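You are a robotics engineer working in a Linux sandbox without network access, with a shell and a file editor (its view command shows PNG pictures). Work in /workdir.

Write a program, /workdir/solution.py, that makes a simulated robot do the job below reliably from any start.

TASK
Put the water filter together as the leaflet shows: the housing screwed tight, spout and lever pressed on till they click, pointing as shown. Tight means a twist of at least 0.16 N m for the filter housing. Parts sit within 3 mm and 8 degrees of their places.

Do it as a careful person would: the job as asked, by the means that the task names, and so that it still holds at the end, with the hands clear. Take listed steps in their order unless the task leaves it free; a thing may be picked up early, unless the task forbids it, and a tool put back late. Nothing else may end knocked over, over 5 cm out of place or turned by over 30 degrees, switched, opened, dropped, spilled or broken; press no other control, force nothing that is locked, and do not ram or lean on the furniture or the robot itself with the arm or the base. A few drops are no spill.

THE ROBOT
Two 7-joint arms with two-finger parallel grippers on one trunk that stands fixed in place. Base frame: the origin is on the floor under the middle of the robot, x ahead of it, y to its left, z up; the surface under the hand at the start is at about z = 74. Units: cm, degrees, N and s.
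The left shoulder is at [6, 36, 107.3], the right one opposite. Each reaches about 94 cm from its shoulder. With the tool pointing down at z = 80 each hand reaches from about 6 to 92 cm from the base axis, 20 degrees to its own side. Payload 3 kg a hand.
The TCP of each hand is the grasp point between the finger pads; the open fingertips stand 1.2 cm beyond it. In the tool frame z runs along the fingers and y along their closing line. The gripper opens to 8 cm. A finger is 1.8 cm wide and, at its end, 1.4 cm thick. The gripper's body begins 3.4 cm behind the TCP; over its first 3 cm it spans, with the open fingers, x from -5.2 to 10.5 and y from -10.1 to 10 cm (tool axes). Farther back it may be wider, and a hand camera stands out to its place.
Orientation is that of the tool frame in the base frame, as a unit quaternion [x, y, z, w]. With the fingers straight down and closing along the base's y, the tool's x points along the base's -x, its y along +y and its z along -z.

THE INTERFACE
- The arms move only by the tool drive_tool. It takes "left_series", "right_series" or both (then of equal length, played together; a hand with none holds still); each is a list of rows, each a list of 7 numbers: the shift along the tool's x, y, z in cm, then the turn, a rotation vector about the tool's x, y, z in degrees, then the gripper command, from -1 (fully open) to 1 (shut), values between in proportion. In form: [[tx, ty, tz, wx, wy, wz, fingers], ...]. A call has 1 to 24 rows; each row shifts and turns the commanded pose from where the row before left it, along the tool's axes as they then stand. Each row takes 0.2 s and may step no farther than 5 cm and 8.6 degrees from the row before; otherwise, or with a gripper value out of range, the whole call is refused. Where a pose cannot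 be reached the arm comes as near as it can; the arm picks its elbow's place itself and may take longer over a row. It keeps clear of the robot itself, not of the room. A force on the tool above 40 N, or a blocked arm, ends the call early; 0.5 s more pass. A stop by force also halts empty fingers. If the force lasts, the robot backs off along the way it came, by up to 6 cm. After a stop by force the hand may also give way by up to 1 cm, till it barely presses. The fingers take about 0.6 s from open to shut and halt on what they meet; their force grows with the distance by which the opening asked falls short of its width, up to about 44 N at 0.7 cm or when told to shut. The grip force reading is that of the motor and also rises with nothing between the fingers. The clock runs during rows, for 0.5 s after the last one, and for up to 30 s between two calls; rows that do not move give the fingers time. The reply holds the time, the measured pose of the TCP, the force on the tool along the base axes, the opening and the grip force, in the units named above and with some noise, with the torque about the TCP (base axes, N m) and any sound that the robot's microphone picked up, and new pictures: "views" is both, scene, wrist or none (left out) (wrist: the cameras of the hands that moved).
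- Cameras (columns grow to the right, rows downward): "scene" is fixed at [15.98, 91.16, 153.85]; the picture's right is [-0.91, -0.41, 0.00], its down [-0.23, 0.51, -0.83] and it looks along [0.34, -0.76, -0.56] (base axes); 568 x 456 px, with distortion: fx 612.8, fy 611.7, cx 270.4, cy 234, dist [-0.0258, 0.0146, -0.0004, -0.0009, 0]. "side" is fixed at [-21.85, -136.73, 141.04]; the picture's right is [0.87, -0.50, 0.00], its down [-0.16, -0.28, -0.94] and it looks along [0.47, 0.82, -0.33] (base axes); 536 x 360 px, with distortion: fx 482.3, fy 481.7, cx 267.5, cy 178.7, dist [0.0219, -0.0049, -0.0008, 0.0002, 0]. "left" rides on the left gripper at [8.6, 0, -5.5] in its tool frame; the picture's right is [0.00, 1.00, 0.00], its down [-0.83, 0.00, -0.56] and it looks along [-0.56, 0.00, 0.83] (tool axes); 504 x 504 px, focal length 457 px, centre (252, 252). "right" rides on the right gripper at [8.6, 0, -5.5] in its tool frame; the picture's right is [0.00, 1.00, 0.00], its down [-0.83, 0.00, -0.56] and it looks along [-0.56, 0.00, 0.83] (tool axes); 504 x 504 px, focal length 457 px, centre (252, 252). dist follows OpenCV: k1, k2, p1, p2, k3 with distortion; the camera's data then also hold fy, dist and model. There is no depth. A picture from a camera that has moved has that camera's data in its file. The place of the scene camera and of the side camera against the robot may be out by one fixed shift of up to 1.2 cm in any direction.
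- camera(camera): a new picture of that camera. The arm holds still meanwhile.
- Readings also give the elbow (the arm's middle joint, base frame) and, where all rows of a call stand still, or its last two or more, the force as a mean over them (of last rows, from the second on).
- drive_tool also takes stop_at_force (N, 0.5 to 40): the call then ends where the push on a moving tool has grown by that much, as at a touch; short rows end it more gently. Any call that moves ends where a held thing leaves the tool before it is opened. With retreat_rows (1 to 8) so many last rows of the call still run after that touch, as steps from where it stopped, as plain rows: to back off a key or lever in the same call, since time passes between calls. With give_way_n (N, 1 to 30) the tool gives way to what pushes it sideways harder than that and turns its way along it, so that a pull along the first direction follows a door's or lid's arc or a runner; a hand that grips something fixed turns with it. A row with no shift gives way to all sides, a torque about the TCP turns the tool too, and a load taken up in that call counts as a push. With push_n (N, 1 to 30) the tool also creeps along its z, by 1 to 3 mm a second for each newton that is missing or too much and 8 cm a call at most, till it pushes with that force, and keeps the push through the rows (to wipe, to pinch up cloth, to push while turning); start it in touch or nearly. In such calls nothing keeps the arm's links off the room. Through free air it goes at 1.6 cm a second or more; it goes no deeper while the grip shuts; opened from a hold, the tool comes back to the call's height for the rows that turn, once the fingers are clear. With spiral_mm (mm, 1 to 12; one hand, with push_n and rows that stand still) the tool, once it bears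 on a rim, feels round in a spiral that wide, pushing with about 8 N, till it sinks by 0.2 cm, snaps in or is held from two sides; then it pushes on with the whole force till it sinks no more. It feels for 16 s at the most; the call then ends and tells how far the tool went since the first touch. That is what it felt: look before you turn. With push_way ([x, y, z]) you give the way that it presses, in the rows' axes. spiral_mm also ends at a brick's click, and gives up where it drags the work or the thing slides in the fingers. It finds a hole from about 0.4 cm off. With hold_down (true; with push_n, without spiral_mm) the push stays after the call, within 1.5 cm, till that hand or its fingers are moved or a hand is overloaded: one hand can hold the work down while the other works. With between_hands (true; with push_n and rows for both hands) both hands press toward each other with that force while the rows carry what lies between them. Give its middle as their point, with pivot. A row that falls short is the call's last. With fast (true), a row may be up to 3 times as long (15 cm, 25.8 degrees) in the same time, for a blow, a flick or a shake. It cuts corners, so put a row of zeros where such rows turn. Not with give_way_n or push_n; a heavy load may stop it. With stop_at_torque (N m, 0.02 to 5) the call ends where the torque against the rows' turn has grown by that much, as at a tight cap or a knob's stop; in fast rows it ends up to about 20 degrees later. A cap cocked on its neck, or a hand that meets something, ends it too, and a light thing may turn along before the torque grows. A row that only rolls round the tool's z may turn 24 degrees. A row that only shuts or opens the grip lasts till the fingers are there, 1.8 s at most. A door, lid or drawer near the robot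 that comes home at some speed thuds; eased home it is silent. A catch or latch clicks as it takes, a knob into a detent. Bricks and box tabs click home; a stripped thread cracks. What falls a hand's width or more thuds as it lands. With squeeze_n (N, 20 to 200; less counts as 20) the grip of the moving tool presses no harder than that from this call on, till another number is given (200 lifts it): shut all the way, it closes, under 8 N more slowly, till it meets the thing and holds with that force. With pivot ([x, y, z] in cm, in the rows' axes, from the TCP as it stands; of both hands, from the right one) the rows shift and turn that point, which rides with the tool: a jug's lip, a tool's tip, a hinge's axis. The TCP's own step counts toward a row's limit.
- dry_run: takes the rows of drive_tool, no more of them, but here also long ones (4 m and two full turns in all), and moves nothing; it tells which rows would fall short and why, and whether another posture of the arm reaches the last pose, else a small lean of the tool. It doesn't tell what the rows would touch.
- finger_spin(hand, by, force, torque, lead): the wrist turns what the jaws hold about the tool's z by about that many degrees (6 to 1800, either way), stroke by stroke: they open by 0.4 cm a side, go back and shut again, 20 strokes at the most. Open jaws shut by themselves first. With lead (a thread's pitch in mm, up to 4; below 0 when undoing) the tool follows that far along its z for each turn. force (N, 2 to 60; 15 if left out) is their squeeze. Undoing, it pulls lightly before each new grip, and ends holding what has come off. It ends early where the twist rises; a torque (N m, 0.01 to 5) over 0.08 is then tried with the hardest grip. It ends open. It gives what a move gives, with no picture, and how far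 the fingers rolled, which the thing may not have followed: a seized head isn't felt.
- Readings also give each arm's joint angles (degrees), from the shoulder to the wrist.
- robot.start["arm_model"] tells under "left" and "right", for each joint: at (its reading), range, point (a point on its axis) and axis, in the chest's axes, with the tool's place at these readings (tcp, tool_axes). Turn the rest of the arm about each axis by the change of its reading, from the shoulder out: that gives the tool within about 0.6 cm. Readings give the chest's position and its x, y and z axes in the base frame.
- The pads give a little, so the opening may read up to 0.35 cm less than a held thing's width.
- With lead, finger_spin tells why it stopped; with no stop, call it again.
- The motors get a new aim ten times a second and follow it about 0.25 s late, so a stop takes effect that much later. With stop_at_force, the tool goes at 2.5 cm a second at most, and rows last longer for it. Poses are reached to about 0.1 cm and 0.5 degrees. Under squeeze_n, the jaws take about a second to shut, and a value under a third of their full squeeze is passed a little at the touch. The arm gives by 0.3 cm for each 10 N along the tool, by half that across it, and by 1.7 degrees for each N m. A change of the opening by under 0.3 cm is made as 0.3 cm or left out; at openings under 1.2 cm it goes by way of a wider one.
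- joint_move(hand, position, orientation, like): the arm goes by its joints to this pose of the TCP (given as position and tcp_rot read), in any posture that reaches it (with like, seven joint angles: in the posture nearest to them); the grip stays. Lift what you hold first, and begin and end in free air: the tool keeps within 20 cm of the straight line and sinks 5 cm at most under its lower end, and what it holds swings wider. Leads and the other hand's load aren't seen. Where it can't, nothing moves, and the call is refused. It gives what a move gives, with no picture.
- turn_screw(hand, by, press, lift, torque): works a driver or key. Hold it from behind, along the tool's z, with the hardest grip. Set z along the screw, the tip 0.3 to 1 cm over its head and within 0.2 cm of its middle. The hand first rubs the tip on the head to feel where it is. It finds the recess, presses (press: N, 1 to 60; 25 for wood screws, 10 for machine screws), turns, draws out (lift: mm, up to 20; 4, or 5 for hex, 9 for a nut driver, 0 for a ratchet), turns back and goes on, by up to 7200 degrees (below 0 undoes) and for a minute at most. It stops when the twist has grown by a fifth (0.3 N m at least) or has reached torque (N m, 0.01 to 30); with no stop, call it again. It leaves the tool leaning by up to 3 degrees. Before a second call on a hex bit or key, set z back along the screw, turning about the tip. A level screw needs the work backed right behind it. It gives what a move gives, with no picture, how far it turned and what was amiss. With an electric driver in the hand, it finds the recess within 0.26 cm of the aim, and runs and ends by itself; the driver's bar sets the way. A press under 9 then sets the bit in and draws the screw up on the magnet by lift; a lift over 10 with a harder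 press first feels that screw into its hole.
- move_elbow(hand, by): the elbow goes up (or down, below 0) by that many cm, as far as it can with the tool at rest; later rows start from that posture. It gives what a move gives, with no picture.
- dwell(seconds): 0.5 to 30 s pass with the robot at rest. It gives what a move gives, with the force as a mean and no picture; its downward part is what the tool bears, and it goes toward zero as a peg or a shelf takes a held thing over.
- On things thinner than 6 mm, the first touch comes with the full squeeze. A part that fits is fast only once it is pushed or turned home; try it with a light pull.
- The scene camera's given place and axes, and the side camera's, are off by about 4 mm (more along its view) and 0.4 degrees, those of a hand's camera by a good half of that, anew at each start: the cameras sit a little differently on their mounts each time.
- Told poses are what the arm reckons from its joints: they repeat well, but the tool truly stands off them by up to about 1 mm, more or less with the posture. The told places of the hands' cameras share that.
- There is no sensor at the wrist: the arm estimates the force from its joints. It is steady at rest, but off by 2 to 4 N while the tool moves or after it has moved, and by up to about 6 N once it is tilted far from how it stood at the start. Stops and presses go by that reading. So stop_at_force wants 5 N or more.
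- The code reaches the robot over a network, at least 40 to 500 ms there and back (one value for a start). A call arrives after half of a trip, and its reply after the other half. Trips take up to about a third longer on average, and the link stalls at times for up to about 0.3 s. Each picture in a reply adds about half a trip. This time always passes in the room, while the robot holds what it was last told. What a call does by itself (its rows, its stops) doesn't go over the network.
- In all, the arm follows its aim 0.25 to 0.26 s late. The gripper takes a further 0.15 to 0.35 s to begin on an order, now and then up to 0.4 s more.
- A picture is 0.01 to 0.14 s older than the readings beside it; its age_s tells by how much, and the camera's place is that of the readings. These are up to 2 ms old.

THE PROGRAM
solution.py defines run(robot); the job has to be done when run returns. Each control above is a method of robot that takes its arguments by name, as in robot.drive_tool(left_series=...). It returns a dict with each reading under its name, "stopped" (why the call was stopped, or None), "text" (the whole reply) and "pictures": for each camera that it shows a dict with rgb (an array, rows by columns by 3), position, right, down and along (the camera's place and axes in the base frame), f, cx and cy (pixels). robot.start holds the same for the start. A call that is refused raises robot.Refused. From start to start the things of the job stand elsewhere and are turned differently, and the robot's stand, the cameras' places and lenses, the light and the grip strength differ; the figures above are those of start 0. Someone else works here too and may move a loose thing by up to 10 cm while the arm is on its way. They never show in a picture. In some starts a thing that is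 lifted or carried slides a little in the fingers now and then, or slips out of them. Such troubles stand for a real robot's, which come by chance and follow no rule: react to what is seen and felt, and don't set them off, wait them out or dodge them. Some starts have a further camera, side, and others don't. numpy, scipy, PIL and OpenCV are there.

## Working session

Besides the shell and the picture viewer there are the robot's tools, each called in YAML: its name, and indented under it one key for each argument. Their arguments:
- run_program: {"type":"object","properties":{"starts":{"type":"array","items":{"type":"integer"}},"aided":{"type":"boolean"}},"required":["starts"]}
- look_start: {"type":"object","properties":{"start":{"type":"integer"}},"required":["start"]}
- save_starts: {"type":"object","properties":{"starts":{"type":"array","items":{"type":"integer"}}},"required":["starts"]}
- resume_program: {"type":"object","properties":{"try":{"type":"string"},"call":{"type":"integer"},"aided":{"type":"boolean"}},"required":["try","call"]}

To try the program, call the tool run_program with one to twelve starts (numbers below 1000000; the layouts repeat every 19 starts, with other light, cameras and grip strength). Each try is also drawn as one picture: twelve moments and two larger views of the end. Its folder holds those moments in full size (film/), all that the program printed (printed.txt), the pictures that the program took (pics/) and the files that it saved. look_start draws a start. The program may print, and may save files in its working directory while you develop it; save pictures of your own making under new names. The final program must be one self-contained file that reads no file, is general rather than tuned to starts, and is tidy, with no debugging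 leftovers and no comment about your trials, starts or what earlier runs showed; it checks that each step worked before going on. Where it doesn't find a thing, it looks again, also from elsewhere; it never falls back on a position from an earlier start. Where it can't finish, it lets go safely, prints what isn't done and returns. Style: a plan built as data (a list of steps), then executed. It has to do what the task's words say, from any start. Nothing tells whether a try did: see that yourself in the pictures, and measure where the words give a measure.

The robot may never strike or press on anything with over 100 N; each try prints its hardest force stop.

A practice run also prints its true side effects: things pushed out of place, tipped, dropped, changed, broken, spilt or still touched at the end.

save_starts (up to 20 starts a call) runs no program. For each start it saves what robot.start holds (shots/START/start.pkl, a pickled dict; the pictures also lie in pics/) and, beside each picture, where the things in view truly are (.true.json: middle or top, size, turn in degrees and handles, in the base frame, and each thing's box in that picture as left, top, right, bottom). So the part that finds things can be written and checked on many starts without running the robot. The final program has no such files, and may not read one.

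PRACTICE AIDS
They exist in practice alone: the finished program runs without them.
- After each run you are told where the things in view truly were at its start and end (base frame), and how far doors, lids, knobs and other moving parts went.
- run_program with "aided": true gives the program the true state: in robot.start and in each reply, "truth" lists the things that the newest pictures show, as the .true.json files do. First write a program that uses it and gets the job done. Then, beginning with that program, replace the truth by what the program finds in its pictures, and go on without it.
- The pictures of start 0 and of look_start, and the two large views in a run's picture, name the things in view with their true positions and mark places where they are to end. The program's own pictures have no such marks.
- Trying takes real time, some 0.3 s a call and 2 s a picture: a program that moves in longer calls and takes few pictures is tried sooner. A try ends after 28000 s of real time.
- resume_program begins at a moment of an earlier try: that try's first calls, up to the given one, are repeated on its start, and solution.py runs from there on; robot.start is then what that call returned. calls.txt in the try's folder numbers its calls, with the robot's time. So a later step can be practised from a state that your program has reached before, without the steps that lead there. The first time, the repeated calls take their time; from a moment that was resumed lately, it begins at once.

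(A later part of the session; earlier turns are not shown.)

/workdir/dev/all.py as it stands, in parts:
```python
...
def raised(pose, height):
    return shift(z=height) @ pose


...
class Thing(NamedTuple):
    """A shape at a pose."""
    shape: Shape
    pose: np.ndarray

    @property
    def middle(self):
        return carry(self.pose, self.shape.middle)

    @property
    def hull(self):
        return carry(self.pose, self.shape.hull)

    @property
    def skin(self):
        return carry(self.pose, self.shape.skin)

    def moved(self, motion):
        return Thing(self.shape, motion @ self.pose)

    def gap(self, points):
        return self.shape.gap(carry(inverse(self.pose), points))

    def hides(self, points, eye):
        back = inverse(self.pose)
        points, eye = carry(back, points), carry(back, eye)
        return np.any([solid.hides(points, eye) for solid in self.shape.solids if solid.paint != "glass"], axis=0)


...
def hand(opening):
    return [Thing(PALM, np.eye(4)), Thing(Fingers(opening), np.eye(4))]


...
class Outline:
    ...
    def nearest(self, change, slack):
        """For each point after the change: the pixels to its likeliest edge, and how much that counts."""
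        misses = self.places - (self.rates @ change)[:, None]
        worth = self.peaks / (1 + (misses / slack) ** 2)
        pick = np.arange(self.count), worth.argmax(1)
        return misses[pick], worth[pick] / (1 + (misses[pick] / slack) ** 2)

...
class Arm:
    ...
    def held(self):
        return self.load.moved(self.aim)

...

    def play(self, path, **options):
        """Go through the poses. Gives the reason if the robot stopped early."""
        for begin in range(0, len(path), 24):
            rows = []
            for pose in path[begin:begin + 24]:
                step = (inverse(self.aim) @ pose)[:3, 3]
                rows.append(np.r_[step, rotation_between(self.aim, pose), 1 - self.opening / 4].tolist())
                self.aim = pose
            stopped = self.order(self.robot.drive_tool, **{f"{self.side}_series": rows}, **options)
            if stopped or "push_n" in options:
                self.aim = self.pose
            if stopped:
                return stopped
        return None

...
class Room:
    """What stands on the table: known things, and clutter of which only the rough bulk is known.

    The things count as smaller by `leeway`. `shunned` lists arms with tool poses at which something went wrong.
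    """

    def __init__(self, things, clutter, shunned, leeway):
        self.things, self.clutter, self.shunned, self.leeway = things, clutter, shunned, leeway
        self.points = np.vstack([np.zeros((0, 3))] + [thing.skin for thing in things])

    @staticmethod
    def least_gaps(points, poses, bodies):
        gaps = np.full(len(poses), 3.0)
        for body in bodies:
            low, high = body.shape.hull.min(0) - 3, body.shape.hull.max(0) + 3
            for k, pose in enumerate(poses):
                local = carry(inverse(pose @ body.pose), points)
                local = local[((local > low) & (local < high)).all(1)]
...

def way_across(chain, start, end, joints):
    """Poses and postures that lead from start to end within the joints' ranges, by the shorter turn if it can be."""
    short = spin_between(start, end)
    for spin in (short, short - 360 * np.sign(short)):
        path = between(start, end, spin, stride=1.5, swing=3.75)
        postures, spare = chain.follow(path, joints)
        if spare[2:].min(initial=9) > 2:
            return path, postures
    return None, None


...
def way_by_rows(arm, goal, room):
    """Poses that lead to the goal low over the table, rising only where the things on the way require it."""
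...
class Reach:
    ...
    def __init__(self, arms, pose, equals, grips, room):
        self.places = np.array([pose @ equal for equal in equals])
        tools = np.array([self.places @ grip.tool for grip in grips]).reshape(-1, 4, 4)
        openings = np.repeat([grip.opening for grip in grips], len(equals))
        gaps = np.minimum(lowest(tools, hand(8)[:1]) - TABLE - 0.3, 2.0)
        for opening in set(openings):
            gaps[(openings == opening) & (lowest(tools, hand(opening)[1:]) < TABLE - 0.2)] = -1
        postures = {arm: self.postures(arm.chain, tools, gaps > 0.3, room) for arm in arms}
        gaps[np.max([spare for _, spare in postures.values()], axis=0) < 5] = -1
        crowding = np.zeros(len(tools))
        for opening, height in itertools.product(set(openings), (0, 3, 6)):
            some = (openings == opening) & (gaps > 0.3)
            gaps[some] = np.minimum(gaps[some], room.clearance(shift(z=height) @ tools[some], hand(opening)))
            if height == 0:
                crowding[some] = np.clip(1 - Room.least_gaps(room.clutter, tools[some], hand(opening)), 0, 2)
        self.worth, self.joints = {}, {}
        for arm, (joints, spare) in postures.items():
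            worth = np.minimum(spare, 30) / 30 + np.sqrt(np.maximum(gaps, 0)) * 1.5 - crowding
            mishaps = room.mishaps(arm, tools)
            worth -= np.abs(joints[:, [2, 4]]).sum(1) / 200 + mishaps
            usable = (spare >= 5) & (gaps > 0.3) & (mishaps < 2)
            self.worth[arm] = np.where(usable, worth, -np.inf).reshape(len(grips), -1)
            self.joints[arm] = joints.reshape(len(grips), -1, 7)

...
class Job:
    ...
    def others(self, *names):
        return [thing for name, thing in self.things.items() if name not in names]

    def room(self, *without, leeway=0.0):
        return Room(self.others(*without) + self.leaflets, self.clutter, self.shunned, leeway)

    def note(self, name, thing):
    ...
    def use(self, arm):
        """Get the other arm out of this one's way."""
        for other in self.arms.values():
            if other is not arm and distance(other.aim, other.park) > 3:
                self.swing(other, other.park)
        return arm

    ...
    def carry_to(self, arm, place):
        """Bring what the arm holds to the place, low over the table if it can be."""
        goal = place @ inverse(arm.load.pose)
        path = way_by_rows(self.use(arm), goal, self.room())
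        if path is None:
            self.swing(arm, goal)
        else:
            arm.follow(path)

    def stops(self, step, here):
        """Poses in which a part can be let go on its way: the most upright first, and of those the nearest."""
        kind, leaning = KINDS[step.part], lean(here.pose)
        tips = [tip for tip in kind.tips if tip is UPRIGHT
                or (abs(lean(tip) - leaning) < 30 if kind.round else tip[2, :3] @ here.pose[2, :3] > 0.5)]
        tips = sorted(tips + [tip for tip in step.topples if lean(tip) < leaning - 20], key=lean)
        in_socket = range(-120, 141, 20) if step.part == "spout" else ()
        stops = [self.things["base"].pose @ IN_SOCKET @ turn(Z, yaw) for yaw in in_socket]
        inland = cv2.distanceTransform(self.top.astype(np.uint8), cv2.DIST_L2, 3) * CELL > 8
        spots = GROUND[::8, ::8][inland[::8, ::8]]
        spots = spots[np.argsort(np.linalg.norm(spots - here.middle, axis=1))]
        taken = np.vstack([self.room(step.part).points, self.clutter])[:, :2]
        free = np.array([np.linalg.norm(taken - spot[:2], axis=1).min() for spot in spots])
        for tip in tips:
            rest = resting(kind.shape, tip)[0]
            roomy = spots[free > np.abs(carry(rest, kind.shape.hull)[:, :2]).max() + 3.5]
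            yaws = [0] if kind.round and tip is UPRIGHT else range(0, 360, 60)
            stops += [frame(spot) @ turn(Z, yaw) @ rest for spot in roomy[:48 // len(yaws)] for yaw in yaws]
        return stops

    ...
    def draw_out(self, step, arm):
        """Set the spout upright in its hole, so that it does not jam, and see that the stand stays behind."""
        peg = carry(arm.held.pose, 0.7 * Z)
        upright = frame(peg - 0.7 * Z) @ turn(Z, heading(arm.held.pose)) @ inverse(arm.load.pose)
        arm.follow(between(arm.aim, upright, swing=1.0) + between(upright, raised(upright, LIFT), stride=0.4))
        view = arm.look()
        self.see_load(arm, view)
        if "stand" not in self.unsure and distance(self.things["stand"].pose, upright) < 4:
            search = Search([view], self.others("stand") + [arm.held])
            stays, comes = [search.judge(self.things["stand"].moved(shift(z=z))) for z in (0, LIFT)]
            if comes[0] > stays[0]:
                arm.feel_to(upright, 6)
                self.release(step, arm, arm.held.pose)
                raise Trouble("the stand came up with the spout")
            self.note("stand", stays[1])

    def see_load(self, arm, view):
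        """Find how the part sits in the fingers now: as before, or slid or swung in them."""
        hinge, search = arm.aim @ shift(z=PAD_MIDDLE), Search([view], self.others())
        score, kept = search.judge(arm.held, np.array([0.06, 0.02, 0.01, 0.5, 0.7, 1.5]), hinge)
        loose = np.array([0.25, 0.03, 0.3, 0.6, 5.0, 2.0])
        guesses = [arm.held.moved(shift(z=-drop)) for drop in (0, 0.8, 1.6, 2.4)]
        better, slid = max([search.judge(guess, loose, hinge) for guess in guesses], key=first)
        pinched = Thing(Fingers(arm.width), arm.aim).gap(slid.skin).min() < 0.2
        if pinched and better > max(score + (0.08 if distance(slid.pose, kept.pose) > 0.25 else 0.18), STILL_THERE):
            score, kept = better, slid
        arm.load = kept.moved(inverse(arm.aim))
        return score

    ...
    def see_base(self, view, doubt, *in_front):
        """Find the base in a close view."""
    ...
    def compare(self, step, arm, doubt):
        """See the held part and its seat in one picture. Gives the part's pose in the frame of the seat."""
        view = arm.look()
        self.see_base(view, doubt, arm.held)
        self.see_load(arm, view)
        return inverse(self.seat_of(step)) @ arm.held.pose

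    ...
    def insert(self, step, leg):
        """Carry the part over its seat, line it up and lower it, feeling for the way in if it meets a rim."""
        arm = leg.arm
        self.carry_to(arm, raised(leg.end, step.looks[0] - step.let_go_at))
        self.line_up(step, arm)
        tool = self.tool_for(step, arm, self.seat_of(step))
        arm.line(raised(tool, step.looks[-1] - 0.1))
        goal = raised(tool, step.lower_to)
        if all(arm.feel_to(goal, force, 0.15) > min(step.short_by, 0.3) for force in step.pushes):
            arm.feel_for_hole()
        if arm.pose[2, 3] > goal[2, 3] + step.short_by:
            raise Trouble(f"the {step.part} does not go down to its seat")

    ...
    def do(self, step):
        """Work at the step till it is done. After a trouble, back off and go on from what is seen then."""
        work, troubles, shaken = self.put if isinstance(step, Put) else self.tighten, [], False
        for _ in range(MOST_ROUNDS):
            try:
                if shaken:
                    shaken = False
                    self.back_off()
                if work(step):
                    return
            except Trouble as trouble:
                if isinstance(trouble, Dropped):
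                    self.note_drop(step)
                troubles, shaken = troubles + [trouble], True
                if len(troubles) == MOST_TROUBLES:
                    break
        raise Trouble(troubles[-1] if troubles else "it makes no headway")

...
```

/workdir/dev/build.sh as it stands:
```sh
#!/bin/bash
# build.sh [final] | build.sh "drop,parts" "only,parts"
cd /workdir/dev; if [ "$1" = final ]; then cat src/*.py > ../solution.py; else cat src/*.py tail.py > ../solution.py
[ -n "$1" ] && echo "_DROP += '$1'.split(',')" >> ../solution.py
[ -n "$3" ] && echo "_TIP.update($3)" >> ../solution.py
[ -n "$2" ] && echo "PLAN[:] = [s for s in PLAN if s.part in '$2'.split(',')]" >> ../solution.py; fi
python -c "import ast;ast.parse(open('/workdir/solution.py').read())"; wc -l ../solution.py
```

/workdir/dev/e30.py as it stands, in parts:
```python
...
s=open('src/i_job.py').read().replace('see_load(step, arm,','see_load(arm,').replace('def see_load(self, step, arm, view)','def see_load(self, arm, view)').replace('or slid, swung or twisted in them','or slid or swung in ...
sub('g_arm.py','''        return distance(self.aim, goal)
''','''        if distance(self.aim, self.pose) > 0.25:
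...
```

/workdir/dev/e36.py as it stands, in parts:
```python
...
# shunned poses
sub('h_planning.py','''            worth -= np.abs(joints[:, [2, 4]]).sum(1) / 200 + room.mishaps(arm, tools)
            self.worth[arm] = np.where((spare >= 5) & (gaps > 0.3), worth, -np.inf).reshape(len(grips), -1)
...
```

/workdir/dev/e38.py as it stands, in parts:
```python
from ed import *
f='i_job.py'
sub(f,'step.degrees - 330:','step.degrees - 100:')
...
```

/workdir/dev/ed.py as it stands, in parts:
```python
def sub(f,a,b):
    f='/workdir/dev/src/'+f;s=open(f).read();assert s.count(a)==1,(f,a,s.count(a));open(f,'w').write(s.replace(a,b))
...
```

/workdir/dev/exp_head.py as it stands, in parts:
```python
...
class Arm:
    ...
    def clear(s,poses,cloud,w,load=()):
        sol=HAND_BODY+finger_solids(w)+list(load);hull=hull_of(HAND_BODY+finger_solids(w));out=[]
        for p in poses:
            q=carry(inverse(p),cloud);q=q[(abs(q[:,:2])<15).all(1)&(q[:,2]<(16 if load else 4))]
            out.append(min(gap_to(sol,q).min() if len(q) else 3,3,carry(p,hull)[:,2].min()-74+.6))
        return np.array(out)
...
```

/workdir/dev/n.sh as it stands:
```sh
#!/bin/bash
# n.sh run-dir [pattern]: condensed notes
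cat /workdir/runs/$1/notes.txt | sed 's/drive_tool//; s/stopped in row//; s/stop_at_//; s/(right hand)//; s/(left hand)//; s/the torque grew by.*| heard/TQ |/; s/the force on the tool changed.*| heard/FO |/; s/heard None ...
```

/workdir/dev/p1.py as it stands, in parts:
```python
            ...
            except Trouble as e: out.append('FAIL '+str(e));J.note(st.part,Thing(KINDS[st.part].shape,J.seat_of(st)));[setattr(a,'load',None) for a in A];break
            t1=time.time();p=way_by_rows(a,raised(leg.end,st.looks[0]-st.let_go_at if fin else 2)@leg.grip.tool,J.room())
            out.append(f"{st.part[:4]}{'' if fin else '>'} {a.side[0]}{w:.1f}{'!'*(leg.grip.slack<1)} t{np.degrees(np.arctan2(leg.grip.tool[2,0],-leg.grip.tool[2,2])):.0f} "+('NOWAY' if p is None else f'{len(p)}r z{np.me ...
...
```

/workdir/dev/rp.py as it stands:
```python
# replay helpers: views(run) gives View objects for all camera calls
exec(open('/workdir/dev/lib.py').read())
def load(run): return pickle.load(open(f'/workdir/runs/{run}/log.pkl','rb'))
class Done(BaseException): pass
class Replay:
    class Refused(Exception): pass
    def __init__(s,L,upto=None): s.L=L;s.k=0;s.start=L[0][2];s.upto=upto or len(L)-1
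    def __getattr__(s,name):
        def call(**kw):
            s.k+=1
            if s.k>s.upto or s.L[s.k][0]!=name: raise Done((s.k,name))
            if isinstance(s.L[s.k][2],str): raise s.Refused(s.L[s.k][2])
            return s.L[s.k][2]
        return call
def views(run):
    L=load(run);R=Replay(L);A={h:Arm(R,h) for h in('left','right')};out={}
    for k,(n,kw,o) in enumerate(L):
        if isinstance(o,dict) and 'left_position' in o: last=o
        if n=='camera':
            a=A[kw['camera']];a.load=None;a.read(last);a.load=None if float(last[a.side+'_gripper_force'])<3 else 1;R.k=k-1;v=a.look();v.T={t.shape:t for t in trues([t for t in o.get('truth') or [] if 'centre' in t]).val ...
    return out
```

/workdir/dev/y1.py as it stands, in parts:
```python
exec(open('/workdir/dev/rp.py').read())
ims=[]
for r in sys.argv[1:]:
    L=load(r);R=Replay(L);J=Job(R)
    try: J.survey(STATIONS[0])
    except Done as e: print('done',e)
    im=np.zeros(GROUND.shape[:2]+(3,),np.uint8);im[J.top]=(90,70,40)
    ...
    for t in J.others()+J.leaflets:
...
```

View /workdir/dev/m1.png

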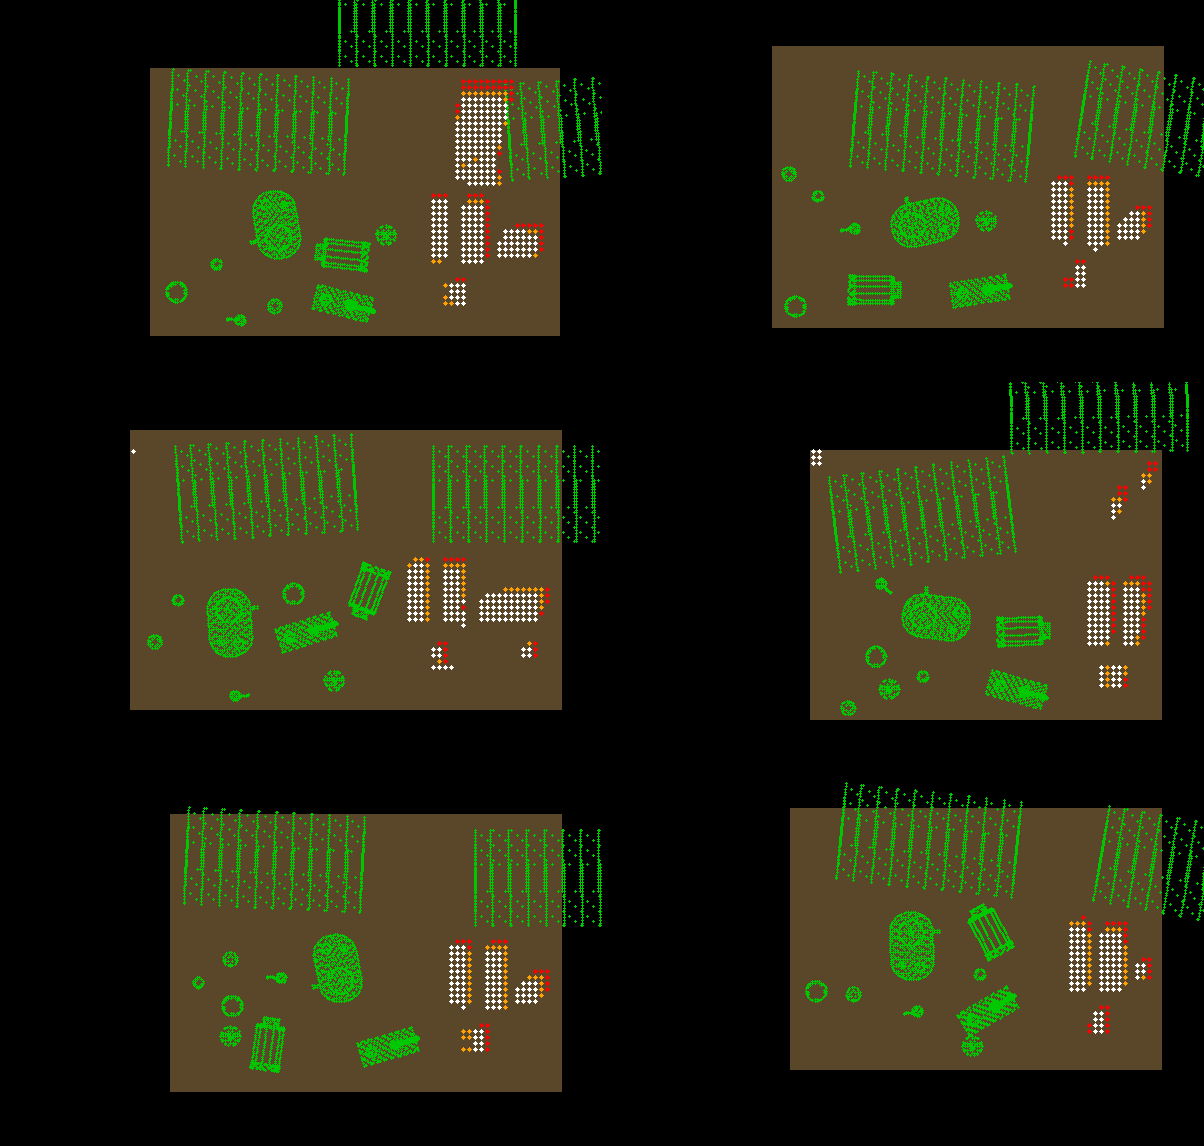

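```bash
cd /workdir/dev && cat > e40.py <<'E'
from ed import *
sub('h_planning.py','''    The things count as smaller by `leeway`. `shunned` lists arms with tool poses at which something went wrong.
    """

    def __init__(self, things, clutter, shunned, leeway):
        self.things, self.clutter, self.shunned, self.leeway = things, clutter, shunned, leeway
        self.points = np.vstack([np.zeros((0, 3))] + [thing.skin for thing in things])
''','''    The things count as smaller by `leeway`, and everything as taller by `headroom`. `shunned` lists arms with tool
    poses at which something went wrong.
    """

    def __init__(self, things, clutter, shunned, leeway=0.0, headroom=0.0):
        self.things, self.shunned, self.leeway = things, shunned, leeway
        skins = np.vstack([np.zeros((0, 3))] + [thing.skin for thing in things])
        self.points, self.clutter = [np.vstack([points + rise * Z for rise in {0.0, headroom}])
                                     for points in (skins, clutter)]
''')
sub('h_planning.py','''crowding[some] = np.clip(1 - Room.least_gaps(room.clutter, tools[some], hand(opening)), 0, 2)''',
'''crowding[some] = np.clip(2 - Room.least_gaps(room.clutter, tools[some], hand(opening)), 0, 3)''')
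sub('g_arm.py','''    def play(self, path, **options):''','''    @property
    def slide_room(self):
        """How far the load may slide down between the fingers and still be held."""
        return float(np.clip(self.held.hull[:, 2].max() - self.aim[2, 3], 0, 2.5))

    def play(self, path, **options):''')
sub('i_job.py','''    def room(self, *without, leeway=0.0):
        return Room(self.others(*without) + self.leaflets, self.clutter, self.shunned, leeway)
''','''    def room(self, *without, **margins):
        return Room(self.others(*without) + self.leaflets, self.clutter, self.shunned, **margins)
''')
sub('i_job.py','''way_by_rows(self.use(arm), goal, self.room())''','''way_by_rows(self.use(arm), goal, self.room(headroom=arm.slide_room))''')
sub('i_job.py','''raised(leg.end, step.looks[0] - step.let_go_at))''','''raised(leg.end, step.looks[0] - step.let_go_at + arm.slide_room))''')
sub('i_job.py','''        self.see_base(view, doubt, arm.held)
        self.see_load(arm, view)
''','''        self.see_load(arm, view)
        self.see_base(view, doubt, arm.held)
''')
sub('i_job.py','''for drop in (0, 0.8, 1.6, 2.4)]''','''for drop in (0, 0.8, 1.6, 2.4, 3.2)]''')
sub('i_job.py','''        """Poses in which a part can be let go on its way: the most upright first, and of those the nearest."""
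''','''        """Poses in which a part can be let go on its way: the most upright first, then those near and clear."""
''')
sub('i_job.py','''        spots = spots[np.argsort(np.linalg.norm(spots - here.middle, axis=1))]
        taken = np.vstack([self.room(step.part).points, self.clutter])[:, :2]
        free = np.array([np.linalg.norm(taken - spot[:2], axis=1).min() for spot in spots])
''','''        hemmed_in = np.maximum(14 - level_gaps(spots, self.clutter), 0)
        spots = spots[np.argsort(np.linalg.norm(spots - here.middle, axis=1) + 2 * hemmed_in)]
        free = level_gaps(spots, np.vstack([self.room(step.part).points, self.clutter]))
''')
sub('h_planning.py','''def way_across(chain, start, end, joints):''','''def level_gaps(spots, points):
    """How far each spot is from the nearest of the points, seen from above."""
    return np.array([np.linalg.norm((points - spot)[:, :2], axis=1).min(initial=99.0) for spot in spots])


def way_across(chain, start, end, joints):''')
sub('i_job.py','''                troubles, shaken = troubles + [trouble], True
''','''                print(f"Setback while trying to {step}: {trouble}")
                troubles, shaken = troubles + [trouble], True
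''')
E
python e40.py && grep -n "Room(" src/*.py *.py | grep -v "^all.py\|^final" | head; sed -i 's/J.room())$/J.room(headroom=a.slide_room))/; s/st.looks\[0\]-st.let_go_at if fin/st.looks[0]-st.let_go_at+a.slide_room if fin/' p1.py; grep -n "way_by_rows" p1.py; (timeout 560 python p1.py 0 10 > p1a.txt &  timeout 560 python p1.py 10 19 > p1b.txt; wait); cat p1a.txt p1b.txt | cut -c1-420
```

```text
src/i_job.py:157:        return Room(self.others(*without) + self.leaflets, self.clutter, self.shunned, **margins)
e28.py:207:        return Room(self.others(*without) + self.leaflets, self.clutter)''','''    def room(self, *without, leeway=0.0):
e28.py:208:        return Room(self.others(*without) + self.leaflets, self.clutter, leeway)''')
e40.py:27:        return Room(self.others(*without) + self.leaflets, self.clutter, self.shunned, leeway)
e40.py:29:        return Room(self.others(*without) + self.leaflets, self.clutter, self.shunned, **margins)
24:            t1=time.time();p=way_by_rows(a,raised(leg.end,st.looks[0]-st.let_go_at+a.slide_room if fin else 2)@leg.grip.tool,J.room(headroom=a.slide_room))
import 1.1545190811157227 
[('put the seal on', 8), ('put the cartridge on', 10), ('put the sleeve on', 10), ('put the stopper on', 9), ('put the housing on', 13), ('press the spout on till it clicks', 49), ('press the lever on till it clicks', 268)]
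[[71, 83, 54], [71, 83, 55], [76, 78, 41, 53], [76, 78, 41, 53]] [(229, 99, np.float64(20.1)), (116, 212, np.float64(2.8))]
0 seal l3.8 t-0 10r z6/8 s4.2,1 0.1s | cart r6.0 t-0 10r z7/10 s3.8,1 0.2s | slee r5.1 t-0 12r z10/16 s4.2,1 0.3s | stop l5.0 t-0 14r z9/14 s4.2,0 0.2s | hous> r3.1 t-78 29r z4/4 s2.2,5 0.6s | hous r6.0 t-0 11r z10/15 s4.2,0 0.2s | spou l4.5 t-0 19r z7/10 s2.4,7 0.3s | leve r4.7 t20 8r z8/9 s2.7,1 0.1s 11.0
1 seal r4.8 t-0 11r z6/8 s3.5,1 0.1s | cart r6.0 t-0 11r z7/10 s3.5,1 0.2s | slee l5.1 t-0 9r z11/16 s4.2,0 0.2s | stop r4.9 t-0 13r z8/14 s4.2,0 0.2s | hous> r4.0 t-45 41r z4/5 s2.0,6 0.9s | hous l6.0 t-0 10r z11/15 s4.2,1 0.2s | spou l5.2 t-0 13r z7/10 s4.2,3 0.2s | leve r4.0 t20 19r z8/9 s2.8,7 0.3s 12.4
2 seal l4.9 t-0 9r z7/8 s3.5,0 0.1s | cart r6.0 t-0 13r z10/12 s4.1,0 0.2s | slee r5.1 t-0 9r z12/16 s4.1,0 0.1s | stop r4.9 t-0 13r z8/14 s4.2,1 0.2s | hous> r3.9 t-55 31r z4/4 s2.0,5 0.5s | hous l6.0 t-0 10r z11/15 s4.1,0 0.2s | spou l5.2 t-0 13r z7/10 s3.9,3 0.2s | leve l4.1 t20 17r z11/13 s3.6,7 0.5s 10.1
3 seal l4.5 t-0 13r z9/12 s4.2,0 0.3s | cart r6.1 t-0 8r z8/10 s3.5,1 0.1s | slee l5.1 t-0 9r z12/16 s4.2,0 0.2s | stop l5.0 t-0 8r z10/14 s4.2,0 0.1s | hous> r2.3 t65 17r z4/6 s2.0,7 0.3s | hous r6.0 t-0 10r z11/15 s4.1,1 0.2s | spou l3.8 t-0 26r z12/18 s3.2,7 1.1s | leve l4.6 t20 13r z12/17 s4.2,4 0.6s 11.4
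4 seal r4.8 t-0 8r z6/8 s3.0,1 0.1s | cart r6.0 t-0 11r z7/10 s4.2,0 0.2s | slee l5.1 t-0 11r z11/16 s4.1,1 0.2s | stop l5.0 t-0 12r z8/14 s4.1,0 0.2s | hous> r4.0 t-45 25r z4/4 s2.0,5 0.4s | hous r6.1 t-0 8r z12/15 s4.2,2 0.1s | spou r4.3 t-0 25r z12/18 s3.3,7 1.0s | leve l4.0 t15 17r z13/17 s3.0,7 0.6s 11.2
5 seal l4.9 t-0 11r z5/8 s3.5,0 0.1s | cart l6.0 t-0 14r z6/10 s3.8,1 0.3s | slee r4.8 t-0 14r z11/16 s4.2,0 0.3s | stop r5.0 t-0 9r z10/14 s4.1,1 0.1s | hous> l4.3 t-45 24r z4/4 s2.0,5 0.4s | hous r6.1 t-0 10r z11/15 s4.1,0 0.2s | spou l5.4 t-0 11r z7/10 s3.8,1 0.2s | leve r3.9 t20 17r z14/17 s3.5,7 0.7s 11.2
6 seal r4.8 t-0 12r z6/8 s3.5,0 0.1s | cart l6.0 t-0 10r z7/10 s3.8,1 0.2s | slee l5.0 t-0 9r z12/16 s4.1,0 0.2s | stop l5.0 t-0 11r z8/14 s4.2,1 0.2s | hous> r4.2 t-65 15r z4/5 s2.3,7 0.3s | hous r6.0 t-0 11r z10/15 s4.2,1 0.3s | spou l4.3 t-0 10r z8/10 s3.3,6 0.1s | leve r4.1 t20 16r z5/7 s2.1,7 0.3s 10.5
7 seal r4.8 t-0 9r z6/8 s3.5,1 0.1s | cart l4.8 t-0 16r z7/10 s4.2,0 0.3s | slee l5.1 t-0 8r z12/16 s4.2,0 0.1s | stop l5.0 t-0 8r z11/14 s4.2,1 0.1s | hous> r4.1 t-45 29r z4/4 s2.0,5 0.7s | hous r6.0 t-0 10r z11/15 s4.2,0 0.3s | spou r5.0 t-0 14r z7/10 s3.7,7 0.2s | leve r2.5 t30 32r z14/17 s2.7,7 2.0s 14.8
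8 seal l4.9 t-0 7r z6/8 s3.5,2 0.1s | cart l6.0 t-0 9r z7/10 s3.8,1 0.1s | slee r5.1 t-0 9r z12/16 s4.1,1 0.2s | stop l4.9 t-0 13r z9/14 s4.2,0 0.3s | hous> r2.5 t-90 19r z4/5 s2.0,6 0.3s | hous r6.0 t-0 15r z8/15 s4.2,0 0.4s | spou l4.7 t-0 17r z8/10 s2.0,7 0.2s | leve> r5.2 t-0 19r z9/12 s3.0,7 0.8s | leve r4.3 t20 11r z7/7 s1.9,7 0.1s 18.2
9 seal l4.9 t-0 8r z6/8 s3.5,1 0.1s | cart r6.0 t-0 8r z8/10 s3.8,1 0.1s | slee r4.4 t-0 12r z10/16 s4.2,1 0.3s | stop r4.6 t-0 12r z10/14 s3.9,1 0.1s | hous> r3.4 t-78 28r z4/7 s2.6,5 0.5s | hous l6.0 t-0 10r z11/15 s4.1,1 0.2s | spou l4.7 t-0 20r z13/20 s3.6,7 1.0s | leve r3.8 t20 26r z13/17 s3.3,7 1.1s 12.4
import 1.0616323947906494 
[('put the seal on', 8), ('put the cartridge on', 10), ('put the sleeve on', 10), ('put the stopper on', 9), ('put the housing on', 13), ('press the spout on till it clicks', 49), ('press the lever on till it clicks', 268)]
10 seal l4.9 t-0 9r z6/8 s3.6,0 0.1s | cart l6.0 t-0 11r z7/10 s3.9,0 0.2s | slee r5.1 t-0 10r z11/16 s4.1,1 0.2s | stop r5.0 t-0 9r z10/14 s4.1,1 0.1s | hous> r3.7 t-65 31r z4/4 s2.0,5 0.5s | hous l6.0 t-0 12r z10/15 s4.1,1 0.3s | spou l4.1 t-0 21r z7/10 s2.4,7 0.4s | leve r4.5 t15 12r z13/17 s4.1,3 0.3s 10.9
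11 seal r4.8 t-0 12r z5/8 s3.5,0 0.1s | cart l6.0 t-0 16r z10/12 s4.2,0 0.3s | slee r5.0 t-0 14r z10/16 s4.2,0 0.3s | stop r5.0 t-0 10r z9/14 s4.1,0 0.1s | hous> l4.2 t-55 23r z4/4 s2.0,5 0.4s | hous l6.0 t-0 11r z10/15 s4.1,1 0.2s | spou r5.1 t-0 12r z7/10 s4.2,7 0.2s | leve l3.8 t20 26r z11/17 s3.2,7 1.2s 12.0
12 seal r4.9 t-0 7r z6/8 s3.4,1 0.1s | cart l6.1 t-0 6r z9/10 s3.8,2 0.1s | slee l5.1 t-0 11r z10/16 s4.1,1 0.2s | stop r4.4 t-0 8r z11/14 s4.1,5 0.1s | hous> r3.8 t-45 53r z4/4 s2.0,6 1.2s | hous r6.1 t-0 9r z12/15 s4.1,0 0.1s | spou l4.7 t-0 20r z10/16 s3.7,7 0.8s | leve r3.3 t30 36r z14/17 s3.1,7 2.0s 15.6
13 seal r4.8 t-0 12r z6/8 s3.5,0 0.1s | cart l6.0 t-0 13r z8/10 s3.3,1 0.2s | slee l5.1 t-0 11r z10/16 s4.2,0 0.2s | stop r5.0 t-0 9r z10/14 s4.1,0 0.1s | hous> r3.9 t-45 55r z4/4 s2.0,6 1.2s | hous r6.1 t-0 9r z12/15 s4.2,1 0.1s | spou r2.2 t-0 26r z7/10 s2.3,7 0.4s | leve l3.9 t20 13r z13/17 s4.1,6 0.4s 13.5
14 seal r4.9 t-0 8r z6/8 s3.4,1 0.1s | cart r6.0 t-0 12r z11/12 s4.2,0 0.2s | slee r5.1 t-0 9r z12/16 s4.1,1 0.1s | stop r5.0 t-0 9r z10/14 s4.2,0 0.1s | hous> r4.0 t-45 52r z4/5 s2.0,6 1.1s | hous r6.0 t-0 10r z11/15 s4.1,1 0.2s | spou l4.8 t-0 12r z7/10 s4.2,1 0.2s | leve> r5.8 t-0 9r z2/2 s1.0,7 0.1s | leve l3.4 t20 18r z14/17 s3.5,7 0.7s 17.3
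15 seal l4.8 t-0 14r z8/12 s4.2,0 0.3s | cart r6.1 t-0 9r z8/10 s4.2,0 0.2s | slee l5.1 t-0 10r z11/16 s4.1,1 0.3s | stop l4.9 t-0 13r z9/14 s4.2,1 0.2s | hous> r4.3 t-45 20r z4/5 s2.1,6 0.3s | hous r6.0 t-0 10r z11/15 s4.1,0 0.2s | spou l4.8 t-0 15r z8/10 s2.0,7 0.2s | leve l3.7 t-25 13r z5/7 s3.1,7 0.2s 10.2
16 seal r4.8 t-0 11r z6/8 s3.5,1 0.1s | cart l6.0 t-0 9r z8/10 s3.8,1 0.2s | slee l5.1 t-0 11r z11/16 s4.1,1 0.3s | stop l5.0 t-0 10r z9/14 s4.1,1 0.1s | hous> r3.0 t-78 23r z4/9 s2.4,6 0.4s | hous r6.0 t-0 8r z12/15 s4.1,2 0.3s | spou r3.8 t-0 28r z12/18 s3.2,7 1.8s | leve l4.5 t20 12r z13/17 s4.2,1 0.3s 12.8
17 seal r4.3 t-0 12r z9/10 s3.3,0 0.1s | cart l6.0 t-0 8r z8/10 s3.7,1 0.1s | slee r5.1 t-0 9r z12/16 s4.1,1 0.1s | stop r5.0 t-0 8r z10/14 s4.1,1 0.1s | hous> r4.1 t-45 31r z4/4 s2.0,5 0.5s | hous r6.0 t-0 11r z10/15 s4.1,0 0.2s | spou l5.1 t-0 11r z7/10 s3.9,2 0.2s | leve l3.3 t20 35r z12/17 s3.2,7 2.2s 13.4
18 seal l4.8 t-0 15r z7/10 s4.2,0 0.2s | cart l6.0 t-0 12r z7/10 s3.9,0 0.2s | slee r5.0 t-0 12r z10/16 s4.2,1 0.3s | stop l4.8 t-0 13r z10/14 s4.2,0 0.2s | hous> l4.1 t-45 42r z4/4 s2.0,6 0.9s | hous r6.0 t-0 10r z11/15 s4.1,0 0.2s | spou l4.9 t-0 16r z14/20 s3.9,7 0.7s | leve r3.8 t20 26r z13/17 s2.7,7 1.3s 14.1
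```

```bash
cd /workdir/dev && ./build.sh
```

```text
2022 ../solution.py
```

run_program:
  starts: [123,119,122,78]
  aided: true

```text
start 123: the program ran to its end; ended at 208 s after 127 calls; force stops 0; side effects: none; picture: runs/049_start123/film.png
truly, at the start (base frame, cm): water filter base middle [53.9, 7.4, 76.9], turned 10.0 degrees; rubber seal middle [44.1, 21.6, 74.6], turned 122.0 degrees; carbon cartridge middle [33.8, 6.9, 77.6], turned -56.0 degrees; pleated sleeve middle [37.2, 31.5, 78.2], turned 124.0 degrees; cartridge stopper middle [51.6, -21.0, 75.3], turned 65.0 degrees; filter housing middle [46.7, -9.9, 77.6], turned 84.0 degrees; filter spout middle [33.3, -14.6, 81.1], turned -104.0 degrees; filter lever middle [30.3, 16.6, 74.9], turned 174.0 degrees; upper tier middle [52.5, -35.0, 75.6], turned -180.0 degrees; leaflet middle [77.6, 11.5, 87.3], turned -92.0 degrees; divider middle [36.5, -37.9, 77.0], turned -180.0 degrees; spout stand middle [34.5, -10.1, 75.3], turned -104.0 degrees; inner lid middle [52.5, -44.5, 74.9], turned -180.0 degrees; divider middle [36.5, -42.1, 77.0], turned -180.0 degrees; divider rack middle [36.5, -40.0, 75.1], turned -90.0 degrees; sesame brittle packet middle [43.5, 46.8, 75.3], turned -2.0 degrees
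truly, at the end (base frame, cm): water filter base middle [53.9, 7.4, 76.9], turned 10.0 degrees; rubber seal middle [44.1, 21.6, 74.6], turned 122.0 degrees; carbon cartridge middle [33.8, 6.9, 77.6], turned -56.0 degrees; pleated sleeve middle [37.2, 31.5, 78.2], turned 124.0 degrees; cartridge stopper middle [51.6, -21.0, 75.3], turned 65.0 degrees; filter housing middle [46.7, -9.9, 77.6], turned 84.0 degrees; filter spout middle [33.3, -14.6, 81.1], turned -104.0 degrees; filter lever middle [30.3, 16.6, 74.9], turned 174.0 degrees; divider middle [36.5, -42.1, 77.0], turned -180.0 degrees; sesame brittle packet middle [43.5, 46.8, 75.3], turned -2.0 degrees; divider middle [36.5, -37.9, 77.0], turned -180.0 degrees; omelette cup middle [37.5, -64.5, 76.1], turned -99.0 degrees; rice tier middle [49.5, -60.0, 76.1], turned -90.0 degrees; divider rack middle [36.5, -40.0, 75.1], turned -90.0 degrees; inner lid middle [52.5, -44.5, 74.9], turned -180.0 degrees; bean cup middle [37.0, -74.0, 76.1], turned -84.0 degrees
Setback while trying to put the seal on: no hand can bring the seal to its seat
Setback while trying to put the seal on: no hand can bring the seal to its seat
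Setback while trying to put the seal on: no hand can bring the seal to its seat
Setback while trying to put the seal on: no hand can bring the seal to its seat
Setback while trying to put the seal on: no hand can bring the seal to its seat
Setback while trying to put the seal on: no hand can bring the seal to its seat
Setback while trying to put the seal on: no hand can bring the seal to its seat
Setback while trying to put the seal on: no hand can bring the seal to its seat
Not done: put the seal on: no hand can bring the seal to its seat
Not done: put the cartridge on
Not done: put the sleeve on
Not done: put the stopper on
Not done: put the housing on
Not done: screw the housing tight
Not done: press the spout on till it clicks
Not done: press the lever on till it clicks

start 119: the program ran to its end; ended at 537 s after 306 calls; force stops 0; side effects: none; picture: runs/049_start119/film.png
truly, at the start (base frame, cm): water filter base middle [55.6, -5.1, 76.9], turned -76.0 degrees; rubber seal middle [61.2, 21.6, 74.6], turned -30.0 degrees; carbon cartridge middle [66.8, 28.8, 77.6], turned 51.0 degrees; pleated sleeve middle [33.7, 27.1, 78.2], turned 13.0 degrees; cartridge stopper middle [55.3, -20.6, 75.3], turned -56.0 degrees; filter housing middle [37.8, 7.3, 77.6], turned -91.0 degrees; filter spout middle [38.6, -23.5, 81.1], turned -81.0 degrees; filter lever middle [53.0, 13.4, 74.9], turned -172.0 degrees; spout stand middle [37.8, -18.9, 75.3], turned -81.0 degrees; sesame brittle packet middle [48.5, 41.8, 75.3], turned -2.0 degrees; divider middle [41.5, -42.9, 77.0], turned -180.0 degrees; upper tier middle [57.5, -40.0, 75.6], turned -180.0 degrees; leaflet middle [76.8, -9.3, 87.3], turned -95.0 degrees; divider middle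 [41.5, -47.1, 77.0], turned -180.0 degrees; divider rack middle [41.5, -45.0, 75.1], turned -90.0 degrees; inner lid middle [57.5, -49.5, 74.9], turned -180.0 degrees
truly, at the end (base frame, cm): water filter base middle [55.5, -5.0, 76.9], turned -80.0 degrees; rubber seal middle [54.0, -1.9, 77.2], turned -36.0 degrees; carbon cartridge middle [54.0, -2.0, 81.4], turned 158.0 degrees; pleated sleeve middle [54.0, -1.9, 80.8], turned 8.0 degrees; cartridge stopper middle [54.0, -1.9, 85.5], turned -61.0 degrees; filter housing middle [54.0, -1.9, 83.1], turned -172.0 degrees; filter spout middle [57.7, -12.4, 83.0], turned -80.0 degrees; filter lever middle [51.8, -10.3, 78.0], turned -80.0 degrees; divider middle [41.5, -47.1, 77.0], turned -180.0 degrees; divider middle [41.5, -42.9, 77.0], turned -180.0 degrees; divider rack middle [41.5, -45.0, 75.1], turned -90.0 degrees; teal mailer right inner wall middle [43.5, 51.8, 74.1], turned to 0.0 degrees (shut 90.0, open 0.0); teal mailer right front ear middle [35.6, 58.4, 74.1], turned to -0.0 degrees (shut 90.0, open 0.0); sesame brittle packet middle [48.5, 41.8, 75.3], turned -2.0 degrees; omelette cup middle [42.5, -69.5, 76.1], turned -99.0 degrees; rice tier middle [54.5, -65.0, 76.1], turned -90.0 degrees
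truly, parts that move: teal mailer right inner wall turns from 90 (shut) to 0 (open) degrees: 0 at the start, 0 to 0 on the way, 0 at the end; teal mailer right front ear turns from 90 (shut) to 0 (open) degrees: -0 at the start, -0 to -0 on the way, -0 at the end; teal mailer right wall top turns from 90 (shut) to 0 (open) degrees: 0 at the start, 0 to 0 on the way, 0 at the end; teal mailer right outer wall turns from 90 (shut) to 0 (open) degrees: -0 at the start, -0 to -0 on the way, -0 at the end
Setback while trying to put the cartridge on: a part slipped out of the left hand
Setback while trying to put the cartridge on: a part slipped out of the right hand

start 122: the program ran to its end; ended at 440 s after 257 calls; force stops 0; side effects: none; picture: runs/049_start122/film.png
truly, at the start (base frame, cm): water filter base middle [50.4, 17.1, 76.9], turned -176.0 degrees; rubber seal middle [56.1, 31.0, 74.6], turned -94.0 degrees; carbon cartridge middle [45.7, 36.7, 77.6], turned -34.0 degrees; pleated sleeve middle [57.6, 2.1, 78.2], turned -82.0 degrees; cartridge stopper middle [35.8, -8.1, 75.3], turned -52.0 degrees; filter housing middle [57.9, -16.6, 77.6], turned 160.0 degrees; filter spout middle [49.1, -5.5, 81.1], turned -73.0 degrees; filter lever middle [32.1, 15.6, 74.9], turned 2.0 degrees; spout stand middle [47.8, -1.0, 75.3], turned -74.0 degrees; upper tier middle [57.5, -30.0, 75.6], turned -180.0 degrees; sesame brittle packet middle [48.5, 51.8, 75.3], turned -2.0 degrees; divider middle [41.5, -32.9, 77.0], turned -180.0 degrees; leaflet middle [81.8, 8.8, 87.3], turned -86.0 degrees; divider middle [41.5, -37.1, 77.0], turned -180.0 degrees; divider rack middle [41.5, -35.0, 75.1], turned -90.0 degrees; inner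 lid middle [57.5, -39.5, 74.9], turned -180.0 degrees
truly, at the end (base frame, cm): water filter base middle [50.5, 17.5, 76.9], turned -179.0 degrees; rubber seal middle [53.8, 18.4, 77.2], turned -89.0 degrees; carbon cartridge middle [53.7, 18.4, 81.4], turned -46.0 degrees; pleated sleeve middle [53.7, 18.3, 80.8], turned -81.0 degrees; cartridge stopper middle [53.7, 18.4, 85.5], turned -52.0 degrees; filter housing middle [53.8, 18.4, 83.1], turned 106.0 degrees; filter spout middle [42.8, 16.5, 83.0], turned 179.0 degrees; filter lever middle [45.9, 22.0, 78.0], turned -178.0 degrees; omelette cup middle [42.5, -59.5, 76.1], turned -99.0 degrees; sesame brittle packet middle [48.5, 51.8, 75.3], turned -2.0 degrees; divider middle [41.5, -37.1, 77.0], turned -180.0 degrees; teal mailer right inner wall middle [43.5, 61.8, 74.1], turned to 0.0 degrees (shut 90.0, open 0.0); bean cup middle [42.0, -69.0, 76.1], turned -84.0 degrees; rice tier middle [54.5, -55.0, 76.1], turned -90.0 degrees; divider middle [41.5, -32.9, 77.0], turned -180.0 degrees; teal mailer right wall top middle [43.5, 64.8, 74.1], turned to 0.0 degrees (shut 90.0, open 0.0)
truly, parts that move: teal mailer right inner wall turns from 90 (shut) to 0 (open) degrees: 0 at the start, 0 to 0 on the way, 0 at the end; teal mailer right wall top turns from 90 (shut) to 0 (open) degrees: 0 at the start, 0 to 0 on the way, 0 at the end; teal mailer right front ear turns from 90 (shut) to 0 (open) degrees: -0 at the start, -0 to -0 on the way, -0 at the end; teal mailer right outer wall turns from 90 (shut) to 0 (open) degrees: -0 at the start, -0 to -0 on the way, -0 at the end; teal mailer right back ear turns from 90 (shut) to 0 (open) degrees: 0 at the start, 0 to 0 on the way, 0 at the end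; teal mailer front wall turns from 90 (shut) to 0 (open) degrees: 0 at the start, 0 to 0 on the way, 0 at the end

start 78: the program ran to its end; ended at 455 s after 239 calls; force stops 0; side effects: none; picture: runs/049_start78/film.png
truly, at the start (base frame, cm): water filter base middle [69.7, 3.2, 76.9], turned -103.0 degrees; rubber seal middle [63.3, -12.3, 74.6], turned 93.0 degrees; carbon cartridge middle [43.8, 18.8, 77.6], turned 153.0 degrees; pleated sleeve middle [55.4, 17.8, 78.2], turned 5.0 degrees; cartridge stopper middle [62.0, -25.0, 75.3], turned 39.0 degrees; filter housing middle [50.8, -1.7, 77.6], turned 40.0 degrees; filter spout middle [49.3, -25.0, 81.1], turned -74.0 degrees; filter lever middle [56.4, 24.9, 74.9], turned 0.0 degrees; divider middle [51.5, -42.9, 77.0], turned -180.0 degrees; spout stand middle [48.0, -20.5, 75.3], turned -74.0 degrees; divider middle [51.5, -47.1, 77.0], turned -180.0 degrees; divider rack middle [51.5, -45.0, 75.1], turned -90.0 degrees; upper tier middle [67.5, -40.0, 75.6], turned -180.0 degrees; inner lid middle [67.5, -49.5, 74.9], turned -180.0 degrees; sesame brittle packet middle [58.5, 41.8, 75.3], turned -2.0 degrees; leaflet middle [89.2, -0.6, 87.3], turned -89.0 degrees
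truly, at the end (base frame, cm): water filter base middle [69.7, 3.3, 76.9], turned -103.0 degrees; rubber seal middle [69.6, 6.7, 77.2], turned 92.0 degrees; carbon cartridge middle [69.6, 6.7, 81.4], turned 157.0 degrees; pleated sleeve middle [69.5, 6.7, 80.8], turned 8.0 degrees; cartridge stopper middle [69.6, 6.7, 85.5], turned 41.0 degrees; filter housing middle [69.6, 6.7, 83.1], turned 173.0 degrees; filter spout middle [68.8, -4.4, 83.0], turned -105.0 degrees; filter lever middle [64.3, -0.1, 78.0], turned -102.0 degrees; divider middle [51.5, -47.1, 77.0], turned -180.0 degrees; divider middle [51.5, -42.9, 77.0], turned -180.0 degrees; teal mailer right front ear middle [45.6, 58.4, 74.1], turned to -0.0 degrees (shut 90.0, open 0.0); divider rack middle [51.5, -45.0, 75.1], turned -90.0 degrees; teal mailer right inner wall middle [53.5, 51.8, 74.1], turned to 0.0 degrees (shut 90.0, open 0.0); teal mailer right wall top middle [53.5, 54.8, 74.1], turned to 0.0 degrees (shut 90.0, open 0.0); teal mailer right outer wall middle [53.5, 57.7, 74.1], turned to -0.0 degrees (shut 90.0, open 0.0); teal mailer front wall middle [45.5, 69.0, 74.1], turned to 0.0 degrees (shut 90.0, open 0.0)
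truly, parts that move: teal mailer right front ear turns from 90 (shut) to 0 (open) degrees: -0 at the start, -0 to -0 on the way, -0 at the end; teal mailer right inner wall turns from 90 (shut) to 0 (open) degrees: 0 at the start, 0 to 0 on the way, 0 at the end; teal mailer right wall top turns from 90 (shut) to 0 (open) degrees: 0 at the start, 0 to 0 on the way, 0 at the end; teal mailer right outer wall turns from 90 (shut) to 0 (open) degrees: -0 at the start, -0 to -0 on the way, -0 at the end; teal mailer front wall turns from 90 (shut) to 0 (open) degrees: 0 at the start, 0 to 0 on the way, 0 at the end; teal mailer right back ear turns from 90 (shut) to 0 (open) degrees: 0 at the start, 0 to 0 on the way, 0 at the end
```

```bash
cd /workdir/dev && ./n.sh 049_start123 . 160 | head -24; python y1.py 049_start123 045_start123
```

```text
  0    0.0 LOOK_FOR
  0    0.0 SURVEY
 14   15.3   note base [54.15  7.22 76.91] h9.1 l0.0 ERR [ 0.25 -0.18  0.01] Y 10.0 tilt 0 sup 0.66 score 1.59
 14   15.3   note housing [46.88 -9.95 77.6 ] h80.6 l90.0 ERR [ 0.18 -0.05  0.  ] Y 84.0 tilt 90 sup 0.26 score 0.74
 14   15.3   note stand [ 34.69 -10.18  75.35] h-103.6 l0.0 sup 0.54 score 1.30
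 14   15.3   note sleeve [37.47 31.33 78.2 ] h-0.2 l0.0 ERR [ 0.27 -0.17  0.  ] Y 124.0 tilt 0 sup 0.63 score 1.42
 14   15.3   note cartridge [33.98  6.8  77.66] h0.0 l0.0 ERR [ 0.18 -0.1   0.06] Y -56.0 tilt 0 sup 0.75 score 1.64
 14   15.3   note stopper [ 51.78 -21.03  75.3 ] h0.1 l0.0 ERR [ 0.18 -0.03 -0.  ] Y 65.0 tilt 0 sup 0.51 score 1.26
 14   15.3   note lever [30.54 16.4  74.9 ] h173.8 l0.0 ERR [ 0.24 -0.2   0.  ] Y 174.0 tilt 0 sup 0.48 score 1.05
 14   15.3   note seal [ 91.21 -53.58  74.6 ] h0.1 l0.0 ERR [ 47.11 -75.18  -0.  ] Y 122.0 tilt 0 sup 0.56 score 1.27
 14   15.3   note spout [ 33.49 -14.73  81.11] h-104.7 l3.0 ERR [ 0.19 -0.13  0.01] Y -104.0 tilt 3 sup 0.71 score 1.40
 14   15.3 SURVEY
 28   48.4   note base [54.13  7.21 76.91] h9.4 l0.0 ERR [ 0.23 -0.19  0.01] Y 10.0 tilt 0 sup 0.65 score 1.57
 28   48.4   note housing [46.87 -9.93 77.6 ] h85.6 l90.0 ERR [ 0.17 -0.03  0.  ] Y 84.0 tilt 90 sup 0.58 score 1.38
 28   48.4   note stand [ 34.59 -10.37  75.35] h-104.0 l0.0 sup 0.64 score 1.54
 28   48.4   note sleeve [37.43 31.28 78.2 ] h-0.4 l0.0 ERR [ 0.23 -0.22  0.  ] Y 124.0 tilt 0 sup 0.77 score 1.70
 28   48.4   note cartridge [33.95  6.78 77.66] h-0.0 l0.0 ERR [ 0.15 -0.12  0.06] Y -56.0 tilt 0 sup 0.75 score 1.62
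 28   48.4   note stopper [ 51.75 -21.01  75.3 ] h0.3 l0.0 ERR [ 0.15 -0.01 -0.  ] Y 65.0 tilt 0 sup 0.75 score 1.64
 28   48.4   note lever [30.52 16.36 74.91] h173.6 l0.0 ERR [ 0.22 -0.24  0.01] Y 174.0 tilt 0 sup 0.75 score 1.47
 28   48.4   note spout [ 33.46 -14.74  81.11] h-104.5 l3.0 ERR [ 0.16 -0.14  0.01] Y -104.0 tilt 3 sup 0.71 score 1.38
 28   48.4 TROUBLE in put no hand can bring the seal to its seat
 28   48.4 SURVEY
 42   70.2   note base [54.14  7.19 76.92] h9.4 l0.0 ERR [ 0.24 -0.21  0.02] Y 10.0 tilt 0 sup 0.65 score 1.58
 42   70.2   note housing [46.86 -9.94 77.6 ] h90.5 l90.0 ERR [ 0.16 -0.04  0.  ] Y 84.0 tilt 90 sup 0.57 score 1.37
049_start123 713
045_start123 709
```

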